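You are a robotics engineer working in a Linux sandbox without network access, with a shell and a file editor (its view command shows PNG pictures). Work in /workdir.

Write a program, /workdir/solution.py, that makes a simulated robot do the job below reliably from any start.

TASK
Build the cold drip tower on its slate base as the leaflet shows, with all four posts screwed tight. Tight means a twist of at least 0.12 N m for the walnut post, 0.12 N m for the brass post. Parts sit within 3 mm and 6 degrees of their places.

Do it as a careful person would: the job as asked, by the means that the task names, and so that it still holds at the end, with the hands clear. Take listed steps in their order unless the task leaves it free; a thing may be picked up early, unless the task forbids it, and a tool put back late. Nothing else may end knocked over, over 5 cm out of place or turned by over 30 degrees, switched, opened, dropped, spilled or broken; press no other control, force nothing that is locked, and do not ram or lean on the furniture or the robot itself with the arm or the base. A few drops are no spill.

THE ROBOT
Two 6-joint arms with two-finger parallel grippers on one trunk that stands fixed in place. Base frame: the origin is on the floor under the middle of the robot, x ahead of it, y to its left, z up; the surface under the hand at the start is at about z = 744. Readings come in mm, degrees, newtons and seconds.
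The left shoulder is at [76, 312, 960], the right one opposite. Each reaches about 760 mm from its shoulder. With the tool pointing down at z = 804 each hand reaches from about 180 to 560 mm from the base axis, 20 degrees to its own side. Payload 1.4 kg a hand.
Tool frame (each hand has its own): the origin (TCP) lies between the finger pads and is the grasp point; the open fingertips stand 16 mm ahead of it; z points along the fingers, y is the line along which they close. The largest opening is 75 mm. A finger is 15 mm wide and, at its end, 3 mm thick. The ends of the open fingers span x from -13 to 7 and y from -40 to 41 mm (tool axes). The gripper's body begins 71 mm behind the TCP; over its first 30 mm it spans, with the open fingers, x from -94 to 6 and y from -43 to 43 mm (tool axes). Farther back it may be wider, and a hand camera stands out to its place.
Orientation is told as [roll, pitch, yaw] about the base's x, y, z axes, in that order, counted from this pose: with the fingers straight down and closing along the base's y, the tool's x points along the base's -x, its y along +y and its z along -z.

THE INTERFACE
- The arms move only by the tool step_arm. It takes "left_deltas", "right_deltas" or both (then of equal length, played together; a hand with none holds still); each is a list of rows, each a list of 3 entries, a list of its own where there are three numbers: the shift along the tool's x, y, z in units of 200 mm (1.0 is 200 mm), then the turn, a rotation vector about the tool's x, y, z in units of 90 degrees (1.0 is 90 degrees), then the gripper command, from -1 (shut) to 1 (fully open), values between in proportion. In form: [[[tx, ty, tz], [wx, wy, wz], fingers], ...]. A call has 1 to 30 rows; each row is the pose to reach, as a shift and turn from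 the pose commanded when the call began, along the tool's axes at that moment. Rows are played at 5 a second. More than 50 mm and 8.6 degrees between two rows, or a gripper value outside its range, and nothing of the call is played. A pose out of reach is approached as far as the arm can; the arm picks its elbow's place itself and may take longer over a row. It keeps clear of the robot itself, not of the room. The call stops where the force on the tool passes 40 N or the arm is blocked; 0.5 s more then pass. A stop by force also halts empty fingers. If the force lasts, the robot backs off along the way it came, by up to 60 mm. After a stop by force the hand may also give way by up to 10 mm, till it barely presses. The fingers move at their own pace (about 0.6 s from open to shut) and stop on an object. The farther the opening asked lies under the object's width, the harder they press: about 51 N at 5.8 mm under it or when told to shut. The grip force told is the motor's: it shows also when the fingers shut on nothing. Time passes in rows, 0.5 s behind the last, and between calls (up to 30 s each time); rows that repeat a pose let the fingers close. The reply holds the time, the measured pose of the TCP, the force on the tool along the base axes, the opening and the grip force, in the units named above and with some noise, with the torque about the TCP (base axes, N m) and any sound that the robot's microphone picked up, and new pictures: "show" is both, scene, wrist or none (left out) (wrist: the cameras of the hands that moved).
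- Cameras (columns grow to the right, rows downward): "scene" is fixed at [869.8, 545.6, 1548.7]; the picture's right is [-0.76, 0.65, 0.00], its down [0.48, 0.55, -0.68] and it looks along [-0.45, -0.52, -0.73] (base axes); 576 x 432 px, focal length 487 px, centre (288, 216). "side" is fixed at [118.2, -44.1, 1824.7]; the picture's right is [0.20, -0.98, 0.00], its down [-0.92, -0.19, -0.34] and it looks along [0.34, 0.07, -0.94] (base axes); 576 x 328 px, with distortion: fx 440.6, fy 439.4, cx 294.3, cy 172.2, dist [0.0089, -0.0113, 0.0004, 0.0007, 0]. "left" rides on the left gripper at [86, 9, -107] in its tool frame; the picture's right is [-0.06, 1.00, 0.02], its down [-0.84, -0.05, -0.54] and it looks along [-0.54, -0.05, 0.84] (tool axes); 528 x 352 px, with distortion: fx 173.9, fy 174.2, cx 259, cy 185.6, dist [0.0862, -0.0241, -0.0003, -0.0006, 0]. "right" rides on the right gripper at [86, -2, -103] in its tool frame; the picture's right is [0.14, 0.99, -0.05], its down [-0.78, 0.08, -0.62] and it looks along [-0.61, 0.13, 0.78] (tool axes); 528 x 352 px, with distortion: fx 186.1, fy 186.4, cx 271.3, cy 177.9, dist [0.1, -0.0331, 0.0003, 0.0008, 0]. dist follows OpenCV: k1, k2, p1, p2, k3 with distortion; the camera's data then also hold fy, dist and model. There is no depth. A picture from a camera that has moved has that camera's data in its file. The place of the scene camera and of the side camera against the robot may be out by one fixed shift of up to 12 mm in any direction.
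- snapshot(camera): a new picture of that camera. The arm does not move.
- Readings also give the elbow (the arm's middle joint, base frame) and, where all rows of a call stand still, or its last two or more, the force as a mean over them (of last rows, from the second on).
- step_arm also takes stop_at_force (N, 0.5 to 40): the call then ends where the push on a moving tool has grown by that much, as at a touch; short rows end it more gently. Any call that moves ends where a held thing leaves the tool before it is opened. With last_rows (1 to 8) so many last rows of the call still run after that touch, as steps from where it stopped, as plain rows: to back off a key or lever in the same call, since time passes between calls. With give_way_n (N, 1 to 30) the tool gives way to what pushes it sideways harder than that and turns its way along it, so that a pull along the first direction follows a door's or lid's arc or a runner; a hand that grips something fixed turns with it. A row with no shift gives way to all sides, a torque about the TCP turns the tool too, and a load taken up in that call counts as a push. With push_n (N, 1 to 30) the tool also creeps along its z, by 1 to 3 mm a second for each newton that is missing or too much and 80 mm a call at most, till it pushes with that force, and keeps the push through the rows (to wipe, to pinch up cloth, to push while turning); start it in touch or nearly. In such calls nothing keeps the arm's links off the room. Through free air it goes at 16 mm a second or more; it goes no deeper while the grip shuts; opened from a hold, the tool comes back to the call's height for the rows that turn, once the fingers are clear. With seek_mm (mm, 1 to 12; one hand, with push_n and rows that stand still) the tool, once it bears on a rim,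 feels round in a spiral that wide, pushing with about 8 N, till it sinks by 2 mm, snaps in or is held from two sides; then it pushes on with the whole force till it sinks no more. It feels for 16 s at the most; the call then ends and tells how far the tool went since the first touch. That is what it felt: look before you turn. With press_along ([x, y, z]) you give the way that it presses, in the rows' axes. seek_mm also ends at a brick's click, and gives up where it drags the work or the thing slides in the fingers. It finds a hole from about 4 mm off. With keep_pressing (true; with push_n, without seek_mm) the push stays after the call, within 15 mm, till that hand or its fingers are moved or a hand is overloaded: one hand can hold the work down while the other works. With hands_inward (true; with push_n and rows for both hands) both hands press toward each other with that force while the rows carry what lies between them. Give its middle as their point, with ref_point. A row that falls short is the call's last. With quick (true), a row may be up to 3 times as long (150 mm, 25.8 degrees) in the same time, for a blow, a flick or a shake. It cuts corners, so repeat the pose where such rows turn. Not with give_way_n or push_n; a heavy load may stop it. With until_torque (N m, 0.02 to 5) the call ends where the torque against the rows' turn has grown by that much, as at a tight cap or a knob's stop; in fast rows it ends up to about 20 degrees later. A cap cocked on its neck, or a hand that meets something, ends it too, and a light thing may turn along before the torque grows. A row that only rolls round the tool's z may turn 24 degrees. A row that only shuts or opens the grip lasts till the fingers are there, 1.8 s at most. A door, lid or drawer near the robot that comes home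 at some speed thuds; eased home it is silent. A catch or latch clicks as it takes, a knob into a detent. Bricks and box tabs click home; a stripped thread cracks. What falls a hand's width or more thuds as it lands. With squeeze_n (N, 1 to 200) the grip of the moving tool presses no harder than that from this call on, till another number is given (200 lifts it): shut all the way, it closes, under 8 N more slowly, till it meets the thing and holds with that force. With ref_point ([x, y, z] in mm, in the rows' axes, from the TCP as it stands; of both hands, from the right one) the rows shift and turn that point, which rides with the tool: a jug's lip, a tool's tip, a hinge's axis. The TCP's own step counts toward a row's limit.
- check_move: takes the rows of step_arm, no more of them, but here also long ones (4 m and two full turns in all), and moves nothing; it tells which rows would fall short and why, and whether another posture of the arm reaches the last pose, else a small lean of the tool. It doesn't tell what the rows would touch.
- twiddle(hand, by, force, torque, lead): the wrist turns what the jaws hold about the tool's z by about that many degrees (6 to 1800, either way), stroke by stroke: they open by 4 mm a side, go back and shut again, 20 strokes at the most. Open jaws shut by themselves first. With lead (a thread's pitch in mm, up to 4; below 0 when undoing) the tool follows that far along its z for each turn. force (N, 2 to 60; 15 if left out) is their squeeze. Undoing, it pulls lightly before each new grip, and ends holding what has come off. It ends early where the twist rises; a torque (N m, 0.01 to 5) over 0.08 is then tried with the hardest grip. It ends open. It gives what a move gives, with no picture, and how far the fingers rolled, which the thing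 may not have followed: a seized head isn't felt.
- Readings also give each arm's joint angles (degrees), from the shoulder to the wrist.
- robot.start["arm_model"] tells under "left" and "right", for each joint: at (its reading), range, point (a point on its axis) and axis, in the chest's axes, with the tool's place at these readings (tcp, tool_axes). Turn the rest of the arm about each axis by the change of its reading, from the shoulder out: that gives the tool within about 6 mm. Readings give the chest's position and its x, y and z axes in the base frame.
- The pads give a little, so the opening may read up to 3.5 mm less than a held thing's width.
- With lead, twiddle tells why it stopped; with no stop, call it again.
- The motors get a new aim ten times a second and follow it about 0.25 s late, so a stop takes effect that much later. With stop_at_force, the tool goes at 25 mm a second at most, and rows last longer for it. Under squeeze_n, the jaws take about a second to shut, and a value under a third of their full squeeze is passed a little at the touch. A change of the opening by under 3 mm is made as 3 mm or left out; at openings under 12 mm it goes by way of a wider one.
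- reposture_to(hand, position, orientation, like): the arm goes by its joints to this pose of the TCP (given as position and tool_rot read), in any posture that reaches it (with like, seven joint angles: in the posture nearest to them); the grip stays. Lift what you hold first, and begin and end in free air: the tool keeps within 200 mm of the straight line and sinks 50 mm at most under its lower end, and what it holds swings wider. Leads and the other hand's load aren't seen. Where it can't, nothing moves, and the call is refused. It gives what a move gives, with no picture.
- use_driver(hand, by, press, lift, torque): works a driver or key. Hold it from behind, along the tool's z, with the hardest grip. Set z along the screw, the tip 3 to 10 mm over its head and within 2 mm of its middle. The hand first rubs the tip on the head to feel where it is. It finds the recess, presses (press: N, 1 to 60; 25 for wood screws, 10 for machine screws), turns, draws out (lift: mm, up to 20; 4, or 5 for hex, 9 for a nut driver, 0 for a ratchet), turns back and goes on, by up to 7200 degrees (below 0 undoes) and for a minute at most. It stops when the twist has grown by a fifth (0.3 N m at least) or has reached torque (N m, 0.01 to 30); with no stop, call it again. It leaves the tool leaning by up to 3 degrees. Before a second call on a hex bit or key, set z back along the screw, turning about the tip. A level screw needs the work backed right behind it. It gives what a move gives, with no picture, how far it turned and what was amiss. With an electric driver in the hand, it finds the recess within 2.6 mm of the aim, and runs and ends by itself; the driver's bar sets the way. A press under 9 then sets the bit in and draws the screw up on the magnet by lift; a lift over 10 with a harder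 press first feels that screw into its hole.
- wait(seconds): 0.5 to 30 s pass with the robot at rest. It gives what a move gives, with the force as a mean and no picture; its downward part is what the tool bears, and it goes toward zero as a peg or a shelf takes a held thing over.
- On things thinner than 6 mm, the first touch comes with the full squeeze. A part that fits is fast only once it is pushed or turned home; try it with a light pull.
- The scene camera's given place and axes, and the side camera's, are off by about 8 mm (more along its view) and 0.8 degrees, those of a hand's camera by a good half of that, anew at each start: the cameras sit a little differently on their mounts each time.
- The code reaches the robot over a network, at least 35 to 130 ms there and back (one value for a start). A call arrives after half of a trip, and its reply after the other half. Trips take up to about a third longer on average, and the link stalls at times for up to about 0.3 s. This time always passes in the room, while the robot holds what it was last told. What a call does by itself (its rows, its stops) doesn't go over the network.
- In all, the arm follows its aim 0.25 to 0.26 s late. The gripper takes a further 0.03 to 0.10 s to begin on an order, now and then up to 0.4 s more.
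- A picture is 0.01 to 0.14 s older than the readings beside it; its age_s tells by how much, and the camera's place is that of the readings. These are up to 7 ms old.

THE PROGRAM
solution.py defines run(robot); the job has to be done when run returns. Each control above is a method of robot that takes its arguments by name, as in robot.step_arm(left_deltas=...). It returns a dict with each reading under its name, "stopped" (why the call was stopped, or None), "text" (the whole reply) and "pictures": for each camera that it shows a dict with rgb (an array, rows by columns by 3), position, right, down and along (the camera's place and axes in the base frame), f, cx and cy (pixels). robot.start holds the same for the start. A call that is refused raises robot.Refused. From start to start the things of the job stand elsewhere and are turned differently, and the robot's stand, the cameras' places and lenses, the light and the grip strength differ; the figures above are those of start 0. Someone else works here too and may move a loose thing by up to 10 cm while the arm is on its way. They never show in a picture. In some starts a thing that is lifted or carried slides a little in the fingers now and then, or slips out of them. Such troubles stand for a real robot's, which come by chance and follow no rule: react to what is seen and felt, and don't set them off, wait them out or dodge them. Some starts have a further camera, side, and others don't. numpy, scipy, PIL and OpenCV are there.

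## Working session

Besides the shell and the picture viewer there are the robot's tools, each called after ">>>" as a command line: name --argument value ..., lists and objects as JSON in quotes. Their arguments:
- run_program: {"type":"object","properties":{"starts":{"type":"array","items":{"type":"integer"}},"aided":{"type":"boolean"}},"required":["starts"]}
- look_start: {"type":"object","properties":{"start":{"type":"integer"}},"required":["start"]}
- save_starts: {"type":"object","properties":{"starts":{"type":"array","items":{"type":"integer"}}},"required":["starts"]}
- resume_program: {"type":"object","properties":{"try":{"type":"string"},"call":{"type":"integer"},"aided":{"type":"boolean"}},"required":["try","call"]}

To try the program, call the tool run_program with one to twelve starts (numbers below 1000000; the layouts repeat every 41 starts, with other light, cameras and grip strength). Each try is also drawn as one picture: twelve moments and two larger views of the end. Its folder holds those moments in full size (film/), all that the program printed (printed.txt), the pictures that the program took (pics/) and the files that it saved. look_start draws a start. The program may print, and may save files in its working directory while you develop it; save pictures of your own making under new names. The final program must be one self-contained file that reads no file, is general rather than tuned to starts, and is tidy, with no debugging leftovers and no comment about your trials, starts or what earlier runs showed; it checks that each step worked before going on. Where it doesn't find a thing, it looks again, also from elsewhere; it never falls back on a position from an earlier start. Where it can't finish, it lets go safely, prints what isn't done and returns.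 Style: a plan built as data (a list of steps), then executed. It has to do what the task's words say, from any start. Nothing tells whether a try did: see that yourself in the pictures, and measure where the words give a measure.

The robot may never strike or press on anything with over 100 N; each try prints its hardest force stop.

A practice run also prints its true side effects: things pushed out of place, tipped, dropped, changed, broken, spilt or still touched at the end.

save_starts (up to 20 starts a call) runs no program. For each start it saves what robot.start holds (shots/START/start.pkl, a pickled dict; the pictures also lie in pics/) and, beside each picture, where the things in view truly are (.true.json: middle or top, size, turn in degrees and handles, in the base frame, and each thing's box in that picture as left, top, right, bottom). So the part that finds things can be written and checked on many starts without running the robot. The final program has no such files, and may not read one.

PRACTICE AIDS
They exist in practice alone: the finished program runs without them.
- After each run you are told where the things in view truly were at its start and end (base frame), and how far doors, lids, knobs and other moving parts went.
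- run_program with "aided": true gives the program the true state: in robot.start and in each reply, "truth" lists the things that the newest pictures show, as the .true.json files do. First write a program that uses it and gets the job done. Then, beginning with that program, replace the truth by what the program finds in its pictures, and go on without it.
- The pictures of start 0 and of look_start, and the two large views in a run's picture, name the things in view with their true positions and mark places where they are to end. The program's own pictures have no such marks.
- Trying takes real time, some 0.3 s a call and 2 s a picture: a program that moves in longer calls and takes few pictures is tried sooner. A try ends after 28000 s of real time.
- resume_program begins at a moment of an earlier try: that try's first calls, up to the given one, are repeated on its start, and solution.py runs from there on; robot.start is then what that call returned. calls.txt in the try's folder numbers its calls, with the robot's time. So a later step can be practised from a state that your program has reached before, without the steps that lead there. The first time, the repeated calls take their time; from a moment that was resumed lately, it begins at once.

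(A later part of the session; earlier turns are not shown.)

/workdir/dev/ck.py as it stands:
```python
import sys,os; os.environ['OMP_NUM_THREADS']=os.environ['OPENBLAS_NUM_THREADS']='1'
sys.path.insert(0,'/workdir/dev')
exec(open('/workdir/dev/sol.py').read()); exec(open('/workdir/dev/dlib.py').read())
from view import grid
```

```bash
cd /workdir && cat src/b*.py
```

```text
# ------------------------------------------------------------------ shapes

EDGE_STEP = 2.5
FACETS = 12


def prism(x, low, high):
    """Bounding planes of a cone's frustum between two (radius, height) pairs."""
    (r0, z0), (r1, z1) = low, high
    out, up = unit(np.array([z1 - z0, r0 - r1], float))
    a = np.arange(FACETS) * 2 * np.pi / FACETS
    sides = np.c_[out * np.cos(a), out * np.sin(a), np.full(FACETS, up),
                  -out * (0.966 * r0 + x * np.cos(a)) - up * z0]
    return np.r_[sides, [[0, 0, -1, z0], [0, 0, 1, -z1]]]


def block(low, high):
    """Bounding planes of a box."""
    return np.resize(np.r_[np.c_[-np.eye(3), low], np.c_[np.eye(3), np.negative(high)]], (FACETS + 2, 4))


def depth_outside(solids, points):
    """How far each point lies outside each convex solid."""
    flat = solids.reshape(-1, 4).astype(np.float32)
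    heights = flat[:, :3] @ points.reshape(-1, 3).T.astype(np.float32) + flat[:, 3:]
    depth = heights.reshape(len(solids), FACETS + 2, points.size // 3).max(axis=1)
    return depth.T.reshape(points.shape[:-1] + (len(solids),))


def hidden(solids, points, eye, slack=0.25):
    """Whether a solid lies between each point and the eye."""
    flat = solids.reshape(-1, 4).astype(np.float32)
    shape = (len(solids), FACETS + 2, points.size // 3)
    start = flat[:, :3] @ points.reshape(-1, 3).T.astype(np.float32) + flat[:, 3:] + slack
    rate = flat[:, :3] @ (eye - points).reshape(-1, 3).T.astype(np.float32)
    crossing = -start / np.where(rate == 0, 1e-9, rate)
    enter = np.where(rate < 0, crossing, 0).reshape(shape).max(axis=1, initial=0)
    leave = np.where(rate >= 0, crossing, 1).reshape(shape).min(axis=1, initial=1)
    return (enter < leave).any(axis=0).reshape(points.shape[:-1])


def outside(gaps):
    """Signed distance from a box, given the gaps to it along its axes."""
    return norm(np.maximum(gaps, 0)) + np.minimum(gaps.max(axis=-1), 0)


def straight_edge(start, end, face, other_face):
    """Edge samples: point, tangent and the spans of the two faces that meet there."""
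    start, end = np.array(start, float), np.array(end, float)
    count = max(1, int(norm(end - start) / EDGE_STEP) - 1)
    points = start + np.outer(np.arange(1, count + 1) / (count + 1), end - start)
    return np.stack(np.broadcast_arrays(points, unit(end - start), face, other_face), axis=1)


def round_edge(x, corner, before, after):
    count = max(8, int(2 * np.pi * corner[0] / EDGE_STEP))
    a = np.arange(count) * 2 * np.pi / count
    out = np.c_[np.cos(a), np.sin(a), 0 * a]
    point, face, other_face = (out * r + EZ * z for r, z in (corner, before, after))
    return np.stack([point + EX * x, np.cross(EZ, out), face - point, other_face - point], axis=1)


class Shape:
    """Edges, smooth flanks and solids of a part, with its foot at the origin."""

    def __init__(self, name):
        self.name = name
        self.edges = np.zeros((0, 4, 3))
        self.tubes = np.zeros(0)
        self.flanks = np.zeros((0, 5))
        self.solids = np.zeros((0, FACETS + 2, 4))
        self.sleeves = np.zeros((0, 5))
        self.box = self.mouth = self.inside = None
        self.round, self.clear = True, False
        self.paint = []

    def _add_edges(self, edges, tube=0.0):
        self.edges = np.r_[self.edges, edges]
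        self.tubes = np.r_[self.tubes, np.full(len(edges), tube)]
        self.height = self.edges[:, 0, 2].max()
        self.radius = norm(self.edges[:, 0, :2]).max()

    def _add_flank(self, x, low, high):
        facing = unit(np.array([high[1] - low[1], low[0] - high[0]], float))
        spots = np.linspace(low, high, max(3, int((high[1] - low[1]) / EDGE_STEP) + 1))[1:-1]
        self.flanks = np.r_[self.flanks, [(x, *spot, *facing) for spot in spots]]

    def turned(self, *profile, at=(0,)):
        """Add a turned piece; its (radius, height) profile runs up the outside, then inward."""
        bore = profile[-1][0] or -np.inf
        for x in at:
            for before, corner, after in zip(((0, profile[0][1]),) + profile, profile, profile[1:]):
                self._add_edges(round_edge(x, corner, before, after))
            for (r0, z0), (r1, z1) in zip(profile, profile[1:]):
                if z1 > z0:
                    self._add_flank(x, (r0, z0), (r1, z1))
                    self.solids = np.r_[self.solids, [prism(x, (r0, z0), (r1, z1))]]
                    self.sleeves = np.r_[self.sleeves, [(x, min(bore, r0 - 2), max(r0, r1), z0, z1)]]
        return self

    def slab(self, length, width, height, holes=()):
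        self.round, self.box = False, np.array([length, width, height]) / 2
        corners = np.array([(1, 1, 0), (-1, 1, 0), (-1, -1, 0), (1, -1, 0)]) * (length / 2, width / 2, 0)
        up = EZ * height
        for k in range(4):
            a, b, c = corners[k], corners[k - 1], corners[k - 2]
            self._add_edges(straight_edge(a, b, c - b, up))
            self._add_edges(straight_edge(a + up, b + up, c - b, -up))
            self._add_edges(straight_edge(b, b + up, a - b, c - b))
        for x, radius in holes:
            self._add_edges(round_edge(x, (radius, height), (radius + 9, height), (radius, 0)))
        self.solids = np.r_[self.solids, [block(corners[2], corners[0] + up)]]
        return self

    def dished(self, *profile):
        """Add the edges inside a hollow; the profile runs inward from its mouth."""
        self.mouth = profile[0][0]
        for before, corner, after in zip(profile, profile[1:], profile[2:]):
            self._add_edges(round_edge(0, corner, before, after))
        return self

    def glazed(self, floor, rim):
        """Make the part a glass, whose inner wall shows through from its floor to its rim."""
        self.clear, self.inside = True, np.transpose([floor, rim])
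        self._add_edges(round_edge(0, floor, (0, floor[1]), (0, floor[1])))
        self._add_flank(0, floor, rim)
        return self

    def hoop(self, radius, height, tube):
        for side in (-1, 1):
            self._add_edges(round_edge(0, *[(radius, height)] * 3), side * tube)
        self.sleeves = np.r_[self.sleeves, [(0, radius - tube, radius + tube, height - tube, height + tube)]]
        return self

    def painted(self, colour, heights, radius=0.0, spots=None):
        """Note the colour that shows at these heights, on a circle or at the given spots."""
        if spots is None:
            spots = turn(EZ, np.arange(0, 360, 60 if radius else 360))[:, :2, 0] * radius
        self.paint.append((colour, np.array([(*spot, z) for spot in spots for z in heights], float)))
        return self

    def distance(self, points):
        x, inner, outer, low, high = self.sleeves.T
        r, z = np.hypot(points[..., :1] - x, points[..., 1:2]), points[..., 2:]
        gaps = np.stack([np.maximum(inner - r, r - outer), np.maximum(low - z, z - high)], axis=-1)
        nearest = outside(gaps).min(axis=-1, initial=np.inf)
        return nearest if self.round else np.minimum(nearest, outside(np.abs(points - self.box * EZ) - self.box))

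    def balls(self):
        """Small spheres (x, y, z, radius) spread over the part's surface."""
        x, r, z = self.flanks[:, :3].T
        rays = turn(EZ, np.arange(0, 360, 30))[:, None, :3, 0]
        points = np.r_[self.edges[:, 0], np.concatenate(rays * r[:, None] + np.c_[x, 0 * x, z])]
        chosen = np.unique(np.floor(points / (18, 18, 10)), axis=0, return_index=True)[1]
        return np.c_[points[chosen], np.ones(len(chosen))]

    def outline(self, eyes, stride=1):
        """Edge samples as seen from each eye, and which of them the part does not hide."""
        eyes = eyes[:, None]
        edges = np.tile(self.edges[::stride], (len(eyes), 1, 1, 1))
        if self.tubes.any():
            bulge = unit(np.cross(edges[:, :, 1], eyes - edges[:, :, 0])) * self.tubes[::stride, None]
            edges += bulge[:, :, None] * np.array([1, 0, -2, -2])[:, None]
        x, r, z, out, up = self.flanks[::stride].T
        relative = eyes - np.outer(x, EX)
        grazing = (r + up / out * (z - relative[..., 2])) / np.maximum(norm(relative[..., :2]), 1e-6)
        samples, exists = [edges], [np.ones(edges.shape[:2], bool)]
        for side in (-1, 1):
            a = heading(relative) * RAD + side * np.arccos(np.clip(grazing, -1, 1))
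            ray = np.stack([np.cos(a), np.sin(a), 0 * a], axis=-1)
            radial = ray * r[:, None]
            samples.append(np.stack([radial + np.outer(x, EX) + np.outer(z, EZ),
                                     np.outer(out, EZ) - ray * up[:, None], -2 * radial, -2 * radial], axis=2))
            exists.append(np.abs(grazing) < 0.95)
        samples = np.concatenate(samples, axis=1)
        points = samples[:, :, 0]
        seen = ~hidden(self.solids, points, eyes)
        if self.clear:
            seen |= norm(points[..., :2]) < np.interp(points[..., 2], *self.inside[::-1], left=0) + 0.05
        elif self.mouth:
            sight = eyes - points
            crossing = points + sight * (self.height - points[..., 2:]) / np.maximum(sight[..., 2:], 1e-3)
            seen |= norm(crossing[..., :2]) < self.mouth
        return samples, np.concatenate(exists, axis=1) & seen


BASE_TOP, WALNUT_TOP, BRASS_TOP, DECK_TOP, GLASS_FLOOR = 19.8, 96.0, 100.0, 12.0, 17.5
WALNUT_X, BRASS_X = 72.0, 50.0

# Brightness, redness and yellowness against the table's grey: the spread, then the usual shades.
COLOURS = {
    "table": [(0.16, 0.03, 0.04), (0, 0, 0)],
    "board": [(0.2, 0.06, 0.09), (0.1, 0.24, 0.39)],
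    "slate": [(0.17, 0.04, 0.05), (-0.55, 0, -0.02)],
    "black": [(0.28, 0.06, 0.07), (-0.85, 0.04, 0.02)],
    "walnut": [(0.24, 0.09, 0.11), (-0.4, 0.35, 0.2)],
    "turned walnut": [(0.3, 0.09, 0.17), (-1.05, 0.48, 0.48), (-0.6, 0.38, 0.28)],
    "cork": [(0.17, 0.06, 0.1), (0.06, 0.31, 0.44)],
    "glass": [(0.22, 0.1, 0.18), (0, 0.08, 0.15)],
    "amber": [(0.3, 0.17, 0.28), (-0.6, 0.55, 0.53)],
    "blue": [(0.25, 0.07, 0.14), (-0.48, -0.16, -0.17)],
    "white": [(0.14, 0.04, 0.05), (0.6, 0.05, 0.06), (0.33, 0.02, 0.06)],
    "steel": [(0.33, 0.05, 0.07), (0.5, 0.03, 0.03)],
    "red": [(0.28, 0.2, 0.14), (-0.15, 0.85, 0)],
    "brass": [(0.35, 0.12, 0.28), (0.1, 0.22, 0.9), (-0.35, 0.3, 1.05), (-0.85, 0.43, 1.55), (-1.3, 0.55, 2)],
    "beech": [(0.35, 0.12, 0.2), (-0.3, 0.45, 0.55)],
}

BOARD = (Shape("board").slab(269.3, 269.3, 10).painted("board", [10], spots=product((-120, -45, 45, 120), repeat=2))
         .painted("table", [0], spots=[(x, y) for a in (-152, 152) for b in (-90, 90) for x, y in ((a, b), (b, a))]))
BASE = (Shape("slate base").slab(189.1, 119.2, BASE_TOP).hoop(31.4, 21.7, 1.45)
        .turned((3.5, BASE_TOP), (3.5, 30.5), (0, 30.5), at=(-WALNUT_X, WALNUT_X))
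        .painted("slate", [17], spots=product((-80, -40, 0, 40, 80), (-47, 47))))
LONG_DECK = (Shape("long deck").slab(169.2, 57.5, DECK_TOP, [(0, 19.2), (-WALNUT_X, 5.2), (WALNUT_X, 5.2)])
             .turned((3.5, DECK_TOP), (3.5, 22.7), (0, 22.7), at=(-BRASS_X, BRASS_X))
             .painted("walnut", [9], spots=product((-75, -38, 38, 75), (-18, 18))))
SHORT_DECK = (Shape("short deck").slab(127.4, 57.5, DECK_TOP, [(0, 19.2), (-BRASS_X, 4.1), (BRASS_X, 4.1)])
              .painted("walnut", [9], spots=product((-55, -28, 28, 55), (-18, 18))))
COASTER = Shape("cork coaster").turned((28.4, 0), (28.4, 8.8), (0, 8.8)).painted("cork", [7], 20)
WALNUT_POST = (Shape("walnut post").turned((9.9, 0), (9.9, WALNUT_TOP), (4.7, WALNUT_TOP), (4.6, 107), (0, 107))
               .painted("turned walnut", [16, 48, 80]))
BRASS_POST = (Shape("brass post").turned((9, 0), (9, BRASS_TOP), (3.8, BRASS_TOP), (3.8, 123), (0, 123))
              .painted("brass", [16, 48, 80]))
SERVER = (Shape("glass server").turned((25.5, 0), (27.9, 69.8), (25.6, 69.8))
          .glazed((23.2, 4.2), (25.6, 69.8)).painted("glass", [24, 48]))
RING = (Shape("seat ring").turned((18.5, 0), (19, 7.8), (23.9, 7.8), (23.9, 16), (14.8, 16), (14.8, 0))
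        .painted("black", [12], 19.5))
AMBER_GLASS = (Shape("amber glass").turned((13.6, 0), (14, 13.8), (27, 13.8), (27, 65.7), (24.5, 65.7))
               .glazed((24.5, GLASS_FLOOR), (24.5, 65.7)).painted("amber", [24, 48]))
BLUE_GLASS = (Shape("blue glass").turned((13.6, 0), (14, 13.8), (27, 13.8), (27, 79.7), (24.5, 79.7))
              .glazed((24.5, GLASS_FLOOR), (24.5, 79.7)).painted("blue", [24, 48]))
FILTER = (Shape("white filter").turned((22.3, 0), (22.8, 5.6), (2.5, 5.6), (2.5, 29.7), (6.9, 29.7), (6.7, 40.4), (0, 40.4))
          .painted("white", [4], 15))
SPREADER = (Shape("drip spreader").turned((23.2, 0), (23.5, 4.2), (27.7, 4.2), (28, 14.4), (24.8, 14.4), (24.8, 8))
            .dished((24.8, 14.4), (24.1, 5.5), (2.5, 2.5), (0, -4)).painted("steel", [8], 14))
NOZZLE = (Shape("drip nozzle").turned((5.8, 0), (6.6, 27), (11.6, 27), (11.6, 29.2), (2.3, 29.2), (2.3, 66.7),
                                      (7.5, 66.7), (7.3, 77.5), (0, 77.5))
          .painted("red", [72]).painted("brass", [16, 24]))
COVER = (Shape("walnut cover").turned((23.6, 0), (24, 4.5), (27.3, 4.5), (27.6, 12.9), (7.5, 12.9), (6.6, 25.5), (0, 25.5))
         .painted("walnut", [10], 19).painted("brass", [20]))
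FINIAL = Shape("brass finial").turned((9, 0), (9.2, 19.2), (5, 25), (0, 25)).painted("brass", [8, 16])
HOLDER = Shape("wooden holder").turned((15.2, 0), (15.3, 26), (7.2, 26), (7.2, 0)).painted("beech", [16], 10)

# The three ridges of the finger on +y, from its root to its tip.
FINGER_INNER = np.array([(5, 3, -52), (5, 0.5, -11.8), (5, 0, 16)])
FINGER_OUTER = np.array([(5.1, 24.2, -52), (5, 7.6, -11.8), (5, 2.7, 16)])
FINGER_BACK = np.array([(-54.5, 2.6, -38), (-18.7, 0.2, 1.2), (-5.2, 0.1, 16)])


def finger_edges(opening):
    """Edge samples of both fingers in the tool's frame."""
    edges = [straight_edge((4, -1, 16.5), (4, 3, 16.5), -9 * EZ, -9 * EZ)]
    for k in range(2):
        edges.append(straight_edge(*FINGER_OUTER[k:k + 2], -9 * EY, -9 * EY))
        edges.append(straight_edge(*FINGER_BACK[k:k + 2], 9 * EY, 9 * EY))
    edges = np.concatenate(edges)
    edges[:, 0, 1] += opening / 2
    return np.r_[edges, edges * (1, -1, 1)]


def gripper_hulls(opening):
    """Corner points of the convex pieces of the gripper that its own camera sees."""
    hulls = [np.array(list(product((-94, 8), (-48, 48), (-92, -53)))),
             np.array(list(product((-70, -14), (-30, 30), (-135, -92))))]
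    for side in (1, -1):
        root = list(product((-94, 7), (3, 25), (-70, -50)))
        for corners in (np.r_[FINGER_INNER, FINGER_OUTER, FINGER_BACK, [(-72, 3, -55)]], root):
            hulls.append((corners + EY * opening / 2) * (1, side, 1))
    return hulls


def ball_row(start, end, count):
    return np.linspace(start, end, count)


FINGER_BALLS = np.concatenate([
    ball_row((4, 1.4, 14, 2), (-4, 1.4, 14, 2), 3), ball_row((3.5, 2, 8.5, 2.6), (-9, 1.5, 8.5, 2.4), 4),
    ball_row((2.5, 2.6, 2, 3.3), (-15, 1.8, 2, 2.7), 4), ball_row((2, 3.3, -5.5, 4), (-21, 2.2, -5.5, 3.2), 4),
    ball_row((0.5, 4.5, -14, 5.2), (-28, 3, -14, 4), 4), ball_row((-1, 7, -24, 7), (-36, 4, -24, 5.5), 4),
    ball_row((-3, 10, -37, 9.5), (-46, 7, -37, 7.5), 4), ball_row((-4, 15, -55, 11), (-82, 12, -60, 10), 5)])
BODY_BALLS = np.concatenate(
    [ball_row((x, -30, -74, 14), (x, 30, -74, 14), 4) for x in (-8, -80)]
    + [ball_row((-26, y, -74, 14), (-62, y, -74, 14), 3) for y in (-30, 30)]
    + [list(product((1, -89), (-38, 38), [-68], [7])), ball_row((-44, 0, -100, 31), (-44, 0, -180, 31), 4),
       [(-80, 0, -98, 16)]])
ARM_BALLS = [(1, ball_row((0, 0, 90, 50), (0, 0, 264, 55), 3)),
             (2, ball_row((30, 0, 55, 48), (245, 0, 60, 42), 5)),
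             (3, np.array([(35, 0, 0, 38), (74, 0, 62, 42), (35, 0, 50, 36)]))]


def hand_balls(opening, camera):
    """Spheres (x, y, z, radius) that cover the gripper and its camera, in the tool's frame."""
    finger = FINGER_BALLS + (0, opening / 2, 0, 0)
    housing = placed(camera, (0, 6, -12))
    bracket = ball_row((-10, 0, -122, 6), (*housing, 6), 8)[:-1]
    return np.r_[finger, finger * (1, -1, 1, 1), BODY_BALLS, bracket, [(*housing, 18)]]


HAND_BALL_COUNT = len(hand_balls(0, np.eye(4)))


def moved_balls(pose, balls):
    centres = placed(pose, balls[:, :3])
    return np.concatenate([centres, np.broadcast_to(balls[:, 3:], centres.shape[:-1] + (1,))], axis=-1)


def arm_balls(frames, tool_balls):
    return np.concatenate([moved_balls(frames[..., link, :, :], balls)
                           for link, balls in ARM_BALLS + [(6, tool_balls)]], axis=-2)
```

```bash
cd /workdir && cat src/f*.py; cat dev/lg.sh; cat dev/est.py
```

```text
# ---------------------------------------------------------------- planning

TRAVEL_GAP = 18.0
BODY_GAP = 6.0
LIFT = 45.0
BACK = 56.0
APPROACH = 16.0
STROKE_STEP = 8
PICK_SPARE, RELEASE_SPARE = 16.0, 8.0
TILTS = np.r_[-126:-36:12, -36:90:6, 90:140:12]


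@dataclass(frozen=True)
class Grip:
    """Where the pads hold a part, its width there, the pads' point along the tool, and the squeeze."""
    height: float
    width: float
    bite: float = 10.0
    squeeze: float = 30.0
    ahead: float = 0.0
    aside: float = 0.0
    cost: float = 0.0

    def opening(self, scale, spare):
        return min(FULL_OPENING, self.width * scale + spare)

    def holds(self, scale, tilts):
        """The tool's pose in the part's frame, for each tilt."""
        return tool_pose(np.array([self.ahead, self.aside, self.height]) * scale, 0, tilts) @ shift(-EZ * self.bite)


DECK_GRIPS = ([Grip(9.5, 58, squeeze=50, ahead=x, cost=abs(x) / 2) for x in (0, -22, 22)]
              + [Grip(8.5, 10.5, squeeze=50, aside=y, cost=8) for y in (-24, 24)])
GRIPS = {
    COASTER: [Grip(8.5, 57, squeeze=20)],
    WALNUT_POST: [Grip(84, 19.8, 4), Grip(70, 19.8, 11, cost=10)],
    SERVER: [Grip(56, 55, 4, 25)],
    LONG_DECK: DECK_GRIPS,
    BRASS_POST: [Grip(87, 18, 4, 50), Grip(70, 18, 11, 50, cost=10)],
    RING: [Grip(15.5, 47.8, squeeze=20)] + [Grip(15.5, 10, squeeze=20, ahead=-1.5, aside=y, cost=3) for y in (-19, 19)],
    AMBER_GLASS: [Grip(54, 54, 4, 25), Grip(60, 54, 8, 25, cost=3)],
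    FILTER: [Grip(37.5, 13.6), Grip(35, 13.6, 13, cost=10)],
    SPREADER: [Grip(12.5, 55.8, squeeze=20)],
    SHORT_DECK: DECK_GRIPS,
    BLUE_GLASS: [Grip(60, 54, 4, 25)],
    NOZZLE: [Grip(74.5, 14.8), Grip(72, 14.8, 13, cost=10)],
    COVER: [Grip(22, 14)],
    FINIAL: [Grip(16, 18.3), Grip(14, 18.3, 13, cost=10)],
}


@dataclass
class Grasp:
    """One hand's way to take a part: the tool's way out in the part's frame, and the seat that it leads to."""
    thing: Thing
    hand: str
    grip: Grip
    way: np.ndarray
    seat: Seat
    merit: float


def way_out(tools, pose, seat):
    """The poses by which each tool lifts a part; out of a deep seat it leans back, which saves reach."""
    if not seat:
        return raised(tools[..., None, :, :], np.linspace(0, LIFT, 3))
    way = raised(tools[..., None, :, :], np.linspace(0, seat.entry + APPROACH - seat.drop, 3))
    if seat.clear > seat.entry:
        foot = shift(pose[:3, 3])
        leaning = foot @ turn(tools[..., None, :3, 1], np.array([-8, -16, -28])) @ inverse(foot) @ tools[..., None, :, :]
        rises = np.linspace(seat.entry, seat.clear, 4)[1:] + APPROACH - seat.drop
        way = np.concatenate([way, raised(leaning, rises)], axis=-3)
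    return way


class Planner:
    """Finds grasps, viewpoints and ways that keep the arms clear of everything."""

    def __init__(self, world, arms):
        self.world, self.arms = world, arms
        self.random = np.random.default_rng(1)
        self.whim = 0.0

    def tool_balls(self, hand, opening=None, cargo=()):
        """Spheres over the hand and what it carries, given as (shape, pose in the tool) or as held now."""
        world = self.world
        if opening is None:
            opening = self.arms.postures[hand].opening
            cargo = [(t.shape, t.pose) for t in world.things if t.holder == hand]
        return np.concatenate([hand_balls(opening, world.mounts[hand])]
                              + [moved_balls(pose, shape.balls() * world.scale) for shape, pose in cargo])

    def balls_at(self, hand, joints, tool_balls=None):
        tool_balls = self.tool_balls(hand) if tool_balls is None else tool_balls
        return arm_balls(link_frames(self.world.stands[hand], joints), tool_balls)

    def gaps(self, balls, ignore=(), other_arm=None, grazing=False):
        """The least distance to any obstacle for each set of spheres; grazing fingers may touch the table."""
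        world = self.world
        centres, radii = balls[..., :3].reshape(-1, 3), balls[..., 3].ravel()
        floor = centres[:, 2] - world.table
        gaps = world.clutter.query(centres, distance_upper_bound=100)[0] - 12
        for thing in world.things:
            if not thing.holder and thing not in ignore:
                pose, shape = world.pose_of(thing), thing.shape
                reach = world.scale * (shape.radius + shape.height * np.sin(lean(pose) * RAD)) + 2 * TRAVEL_GAP
                near = np.flatnonzero(np.abs(centres[:, 1] - pose[1, 3]) < reach + radii)
                near = near[np.abs(centres[near, 0] - pose[0, 3]) < reach + radii[near]]
                distance = shape.distance(placed(inverse(pose), centres[near]) / world.scale) * world.scale
                nearest = floor if shape is BOARD else gaps
                nearest[near] = np.minimum(nearest[near], distance)
        if other_arm is not None:
            for group in (other_arm[other_arm[:, 3] < 15], other_arm[other_arm[:, 3] >= 15]):
                distance, index = cKDTree(group[:, :3]).query(centres, 3, distance_upper_bound=150)
                gaps = np.minimum(gaps, (distance - np.r_[group[:, 3], 0][index]).min(axis=1) - 5)
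        floor = np.where(grazing & (floor > radii * 1.5 - 3), np.inf, floor)
        return (np.minimum(gaps, floor) - radii).reshape(balls.shape[:-1]).min(axis=-1)

    def clearance(self, hand, joints, tool_balls, **options):
        """The same for the arm at true joint angles; the robot's body counts both truly and as the joints read."""
        gaps = self.gaps(self.balls_at(hand, joints, tool_balls), **options)
        for angles in (joints, joints - self.arms.offsets(hand)):
            balls = arm_balls(link_frames(STANDS[hand], angles), tool_balls[:HAND_BALL_COUNT])[..., 3:, :]
            to_body, near = np.full(balls.shape[:-1], np.inf), balls[..., 0] < 250
            to_body[near] = depth_outside(ROBOT_SOLIDS, balls[near, :3]).min(axis=-1) - balls[near, 3]
            gaps = np.minimum(gaps, to_body.min(axis=-1) - BODY_GAP)
        return gaps

    def route(self, hand, goal):
        """Corners of a free way from where the arm is to these true joint angles, or None."""
        stand, start, tool_balls = self.world.stands[hand], self.arms.joints(hand), self.tool_balls(hand)
        other = self.balls_at(OTHER[hand], self.arms.joints(OTHER[hand]))

        def gaps(joints):
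            return self.clearance(hand, joints, tool_balls, other_arm=other)

        ends = np.array([start, goal])
        places, end_gaps = forward(stand, ends)[:, :3, 3], gaps(ends)

        def free(a, b, margin):
            way = np.linspace(a, b, int(np.max(np.abs(b - a) / (1.5, 2, 2, 4, 5, 8))) + 3)
            away = norm(forward(stand, way)[:, None, :3, 3] - places)
            needed = np.minimum(margin, np.min(end_gaps - 2 + np.maximum(away - 40, 0) / 8, axis=1))
            return all(np.all(gaps(way[k::3]) > needed[k::3]) for k in range(3))

        if free(start, goal, TRAVEL_GAP):
            return [goal]
        poses = forward(stand, start + self.random.random((400, 1)).round(1) * (goal - start))
        detours = self.random.normal(size=(400, 6)) * (50, 50, 50, 12, 12, 12) + (-20, 0, 90, 0, -12, 0)
        vias = backward(stand, twisted(poses, detours * self.random.uniform(0.3, 2.5, (400, 1))))
        vias = vias[self.room(hand, vias) > 3]
        vias = vias[np.argsort(norm(vias - start) + norm(vias - goal))]
        vias = vias[gaps(vias) > TRAVEL_GAP + 5]
        vias = vias[::len(vias) // 60 + 1]
        for margin in (TRAVEL_GAP, TRAVEL_GAP / 2):
            firsts, lasts = [], []
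            for via in vias:
                first, last = free(start, via, margin), free(via, goal, margin)
                if first and last:
                    return [via, goal]
                firsts, lasts = firsts + [via] * first, lasts + [via] * last
            for first, last in sorted(product(firsts, lasts), key=lambda pair: norm(pair[0] - pair[1]))[:60]:
                if free(first, last, margin):
                    return [first, last, goal]
        return None

    def room(self, hand, joints):
        """How far the joints are from their ends, both truly and as they read."""
        return np.minimum(joint_room(joints), joint_room(joints - self.arms.offsets(hand)))

    def stances(self, hand, thing, seat, holds, opening):
        """For each hold, the merit and the tool's way out of the best stance at a seat, or where the thing is."""
        world, shape, balls = self.world, thing.shape, self.tool_balls(hand, opening)
        pose = raised(world.goal(seat), seat.drop) if seat else world.pose_of(thing)
        tools = pose @ turn(EZ, np.arange(0, 360, 10 if shape.round else 180)) @ holds[:, None]
        ways = way_out(tools, pose, seat or thing.seat)
        joints = backward(world.stands[hand], np.concatenate([ways, backed(tools[:, :, None], (BACK / 2, BACK))], axis=2))
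        room = self.room(hand, joints).min(axis=-1)
        body = moved_balls(holds, balls[2 * len(FINGER_BALLS):]) / world.scale
        apart = np.all(shape.distance(body[..., :3]) > body[..., 3] + 2, axis=1)
        tilts, rolls = heading(-tools[..., 2, [2, 0]]), np.abs(tools[..., 2, 1])
        fit = (room > 2) & (np.abs(tilts) < 96) & (rolls < 0.5) & apart[:, None] & (pose[1, 3] * SIDE[hand] > -260)
        merits = np.full(room.shape, -np.inf)
        if fit.any():
            gaps = self.clearance(hand, joints[fit], balls, ignore=[thing], grazing=True).min(axis=-1)
            wrist = np.abs(joints[fit][:, 0, 4:]).sum(axis=-1)
            merits[fit] = np.where(gaps > 0.5, -40 / np.clip(gaps, 0.5, 15) - 40 / room[fit] - wrist / 80, -np.inf)
        merits += self.whim * self.random.normal(size=merits.shape) - ((tilts - 15) / 31) ** 2 - 20 * rolls ** 2
        return merits.max(axis=1), ways[np.arange(len(holds)), merits.argmax(axis=1)]

    def all_stances(self, thing, place, spare):
        """The same for each hand and grip, and each tilt."""
        scale = self.world.scale
        return map(np.array, zip(*[self.stances(hand, thing, place, grip.holds(scale, TILTS), grip.opening(scale, spare))
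                                   for hand, grip in product(SIDE, GRIPS[thing.shape])]))

    def way_in(self, thing, seat):
        """The tool's poses that bring a held thing down to a seat, or None."""
        opening = self.arms.postures[thing.holder].opening + RELEASE_SPARE / 2
        merits, ways = self.stances(thing.holder, thing, seat, inverse(thing.pose)[None], opening)
        return ways[0, ::-1] if np.isfinite(merits[0]) else None

    def resting_places(self, thing, lying=False):
        """Some free seats for a part on the table, the boards and the base, or in its holder."""
        world, shape = self.world, thing.shape
        seats = [Seat([t], np.eye(4), HOLDER.height * world.scale) for t in world.things
                 if t.shape is HOLDER and shape is NOZZLE and not lying]
        attitude = lying_attitude(shape, world.scale) if lying else np.eye(4)
        slabs = [t for t in world.things if t.shape in (BASE, BOARD) and not lying]
        for support, height in [(world.base, 0)] + [(t, 2 * t.shape.box[2] * world.scale) for t in slabs]:
            spots = at_height(self.random.uniform((230, -520), (560, 520), (1500, 2)), support.pose[2, 3] + height)
            poses = shift(spots) @ turn(EZ, self.random.uniform(-90, 90, len(spots))) @ attitude
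            balls = moved_balls(poses, shape.balls() * world.scale)
            if height:
                extent = np.abs(placed(inverse(support.pose), balls[..., :3])[..., :2])
                free = (extent < support.shape.box[:2] * world.scale - 6).all(axis=(1, 2))
            else:
                free = (on_map(world.bare, balls) > 12).all(axis=1)
            for peg in world.pegs:
                free &= (norm(balls[..., :2] - peg).min(axis=1) > 12) & (norm(spots[:, :2] - peg) > shape.radius)
            poses, balls = poses[free], balls[free]
            balls[..., 2] += 12
            poses = poses[self.gaps(balls, [thing]) > 9][:24]
            poses = poses[np.argsort(np.abs(poses[:, 1, 3]) * self.random.random(len(poses)))[:12 if lying else 5]]
            seats += [Seat([support], inverse(support.pose) @ pose) for pose in poses]
        return seats

    def grasp(self, thing, seat, spare_seats):
        """The best way to take a part to its seat, or else to a resting place from where that is easier."""
        pose, kinds = self.world.pose_of(thing), list(product(SIDE, GRIPS[thing.shape]))
        costs = np.array([[grip.cost] for _, grip in kinds])
        picks, ways = self.all_stances(thing, None, PICK_SPARE)
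        places, _ = self.all_stances(thing, seat, RELEASE_SPARE)
        merits, target = picks + places - costs, seat
        if merits.max() < picks.max() + places.max() - 20:
            rests = spare_seats + self.resting_places(thing) + (self.resting_places(thing, True) if is_lying(pose) else [])
            for rest in rests:
                there, _ = self.all_stances(thing, rest, PICK_SPARE)
                detour = picks + there - costs + np.max(there + places - costs) - 8 - rest.entry / 4
                if detour.max() > merits.max():
                    merits, target = detour, rest
        best = np.unravel_index(merits.argmax(), merits.shape)
        return Grasp(thing, *kinds[best[0]], inverse(pose) @ ways[best], target, merits[best])

    def sweep(self, post, opening):
        """The hand and its poses about the post's foot, in clockwise order, of the best stroke for screwing."""
        tilts, best = np.arange(-12, 67, 6), (-np.inf,)
        holds = turn(EZ, np.arange(200, -201, -STROKE_STEP)) @ GRIPS[post.shape][0].holds(self.world.scale, tilts)[:, None]
        tools = backed((shift(self.world.pose_of(post)[:3, 3]) @ holds)[:, :, None], (0, BACK))
        for hand in SIDE:
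            joints = backward(self.world.stands[hand], tools)
            gaps = self.clearance(hand, joints, self.tool_balls(hand, opening), ignore=[post])
            fit = (self.room(hand, joints) > (5, 2)).all(axis=-1) & (gaps > 7).all(axis=-1)
            for k, row in enumerate(fit):
                ends = np.flatnonzero(np.diff(np.r_[0, row, 0])).reshape(-1, 2)
                for first, last in ends[ends[:, 1] - ends[:, 0] > 5]:
                    best = max(best, (np.log(last - first) - abs(tilts[k]) / 40, hand, k, first, last))
        if len(best) == 1:
            raise Failed(f"no hand can turn the {post.shape.name}")
        _, hand, k, first, last = best
        return hand, holds[k, first:last]

    def widest_opening(self, thing):
        """How far the hand that holds a thing may open where it is."""
        hand = thing.holder
        openings = np.minimum(self.arms.postures[hand].opening + np.array([PICK_SPARE, 12, RELEASE_SPARE]), FULL_OPENING)
        gaps = [self.clearance(hand, self.arms.joints(hand), self.tool_balls(hand, opening), ignore=[thing], grazing=True)
                for opening in openings]
        return openings[np.argmax(np.array(gaps) > min(3, gaps[-1] - 1))]

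    def viewpoint(self, hand, target, other_arm, eyes, steepness, lowest):
        """True joint angles from which the hand's camera sees the target, and not as the given eyes do."""
        world, view, count = self.world, self.arms.views[hand], 12000
        azimuth, elevation, distance, pan, dip = self.random.uniform(
            (0, -5, 135, -45, -5), (360, 85, 380, 45, 50), (count, 5)).T
        ways = (turn(EZ, azimuth) @ turn(EY, elevation))[:, :3, 0]
        tools = tool_pose(target - ways * distance[:, None], azimuth + pan, 90 - elevation - dip)
        tools = tools @ shift(-world.mounts[hand][:3, 3])
        joints = backward(world.stands[hand], tools)
        surroundings = placed(view.pose @ inverse(tools @ world.mounts[hand]), target + 28 * np.r_[np.eye(3), -np.eye(3)])
        merits = -distance / 50 - np.abs(elevation - steepness) / 20 - norm(joints - self.arms.joints(hand)) / 150
        merits -= norm(joints[:, 3:]) / 100
        merits += 6 * np.min([norm(np.cross(ways, unit(target - eye))) for eye in eyes], axis=0, initial=1)
        fit = (self.room(hand, joints) > 3) & view.sees(surroundings)[1].all(axis=1) & (tools[:, 2, 3] > world.table + lowest)
        order = np.argsort(-merits)
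        order = order[fit[order]][:400]
        if len(order) == 0:
            return None
        sights = target - ways[order, None] * np.linspace(34, distance[order], 40, axis=1)[..., None]
        without_cargo = other_arm[other_arm[:, 3] >= FINGER_BALLS[:, 3].min()]
        good = self.gaps(at_height(sights, 0), [t for t in world.things if t.shape.clear], without_cargo) > 1
        good &= self.clearance(hand, joints[order], self.tool_balls(hand), other_arm=other_arm) > TRAVEL_GAP + 6
        return joints[order[good][0]] if good.any() else None
#!/bin/bash
# lg.sh RUN from to [pattern]
awk -F'[][ ]' -v a=$2 -v b=$3 '$2>=a && $2<=b' /workdir/runs/$1*/say.txt | sed -e 's/ miss \[.*//' -e 's/|.*upd/ upd/' -e 's/ s [01]\.[0-9]*$//' -e 's/  */ /g' -e 's/ entry.*//' -e 's/^\[\([0-9]*\) [0-9]*s\]/\1/' | grep -E "${4:-.}" | cut -c1-170
"""replay a run's estimator events with the present code"""
from ck import *
import json,copy as _c
cv2.setNumThreads(1)
TN={'slate base':'slate tower base','seat ring':'black seat ring','amber glass':'amber grounds glass','blue glass':'blue water glass'}
class Rep:
    def __init__(s,run,fresh=False):
        s.dir=sorted(glob.glob(f'/workdir/runs/{run}*'))[0]; s.ev=pickle.load(open(s.dir+'/events.pkl','rb')); s.fresh=fresh
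        s.P=sorted([f for f in glob.glob(s.dir+'/pics/*.png') if not os.path.basename(f).startswith('000_')],key=lambda f:int(os.path.basename(f).split('_')[0]))
        s.start=pickle.load(open(s.dir+'/start.pkl','rb')); s.w=World(s.start); s.last={}; s.T={}
    def posture(s,h,raw):
        old=s.last.get(h)
        if old is not None and old.n==raw[0]: return old
        p=Posture(raw[1],raw[2],error_terms(raw[1],raw[3]),np.zeros(6)); p.n=raw[0]; p.command=raw[3]
        s.last[h]=p; return p
    def view(s,raw):
        f=s.P[raw[1]]; v=View(raw[0],dict(json.load(open(f[:-3]+'json')),rgb=cv2.imread(f)[:,:,::-1].copy()),{h:s.posture(h,r) for h,r in raw[2].items()}); s.w.aim(v); return v
    def sync(s,old):
        w=s.w; B=w.base.pose@inverse([p for i,n,p,*_ in old if n=='slate base'][0])
        for i,n,p,holder,parent,seat in old:
            if i not in s.T:
                c=[t for t in w.things if t.shape.name==n and t not in s.T.values() and norm((t.pose-B@p)[:3,3])<15]
                s.T[i]=c[0] if c else w.add(SHAPES[n],B@p,(1,1,1,1,1,1))
            s.T[i].seat=seat or None
        w.things=[s.T[i] for i,*_ in old]
    def play(s,upto=1e9):
        for name,n,a in s.ev:
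            w=s.w
            if n>upto: return
            if name=='survey':
                f=s.dir+'/survey.pkl'
                if s.fresh or not os.path.exists(f):
                    s.V=[s.view(r) for r in a[0]]; survey(w,s.V,[p.shape for p in PLAN]); dump(w,f)
                else: s.w=w=undump(f)
                w.covariance*=4
                if w.base.pose[0,0]<0: w.base.pose=w.base.pose@turn(EZ,180)
            elif name=='track':
                s.sync(a[5]); V=[s.view(r) for r in a[0]]; wanted=[s.T[i] for i in a[2]]
                s.before=[t.pose for t in wanted]; s.args=(w,V,[s.T[i] for i in a[1]],wanted,a[3])
                if n==upto: return
                r=track(*s.args); yield n,V,wanted,r,{s.T[i]:v for i,v in a[4].items()},a[6]
            elif name=='reset' and a[0] in s.T: w.reset(s.T[a[0]],*a[1:5],parent=s.T.get(a[5]))
            elif name=='loosen' and a[0] in s.T: w.loosen(s.T[a[0]].slot,*a[1:])
            elif name=='find_base_again': find_base_again(Finder(w,[s.view(r) for r in a[0]]))
    def err(s,t,V,truth):
        w=s.w; g=lambda t:placed(w.pose_of(t,V[0].postures),EZ*t.shape.height*w.scale/2)
        b=[x['centre'] for x in truth or [] if x['name']==TN['slate base']]
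        if not b: return None
        e=[g(t)-g(w.base)-np.subtract(x['centre'],b[0]) for x in truth if x['name']==TN.get(t.shape.name,t.shape.name)]
        e=min(e,key=norm,default=None); return e if e is not None and norm(e)<25 else None
def per_view(V,wanted):
    return ' '.join(nm(t)[:9]+'='+'/'.join(''.join(f'{x.support:.2f}'[1:] for x in LAST['S'].get(t,[]) if x.view is v) or '-' for v in V) for t in wanted)
exec(os.environ.get('X',''))
if __name__=='__main__':
    R=Rep(sys.argv[1],'fresh' in sys.argv); lo,hi=int(sys.argv[2]),int(sys.argv[3]); os.makedirs('/workdir/runs/off',exist_ok=True)
    for n,V,wanted,r,old,truth in R.play(hi+.5):
        if n>=lo:
            e=R.err(wanted[0],V,truth); overlay(LAST['S'],f'/workdir/runs/off/o{n:04d}')
            print(n,''.join(v.hand[0] for v in V),per_view(V,wanted+[R.w.base]*(R.w.base not in wanted)),'' if e is None else e.round(1),*[v.posture.slack.round(1) for v in V if 'slack' in sys.argv])
```

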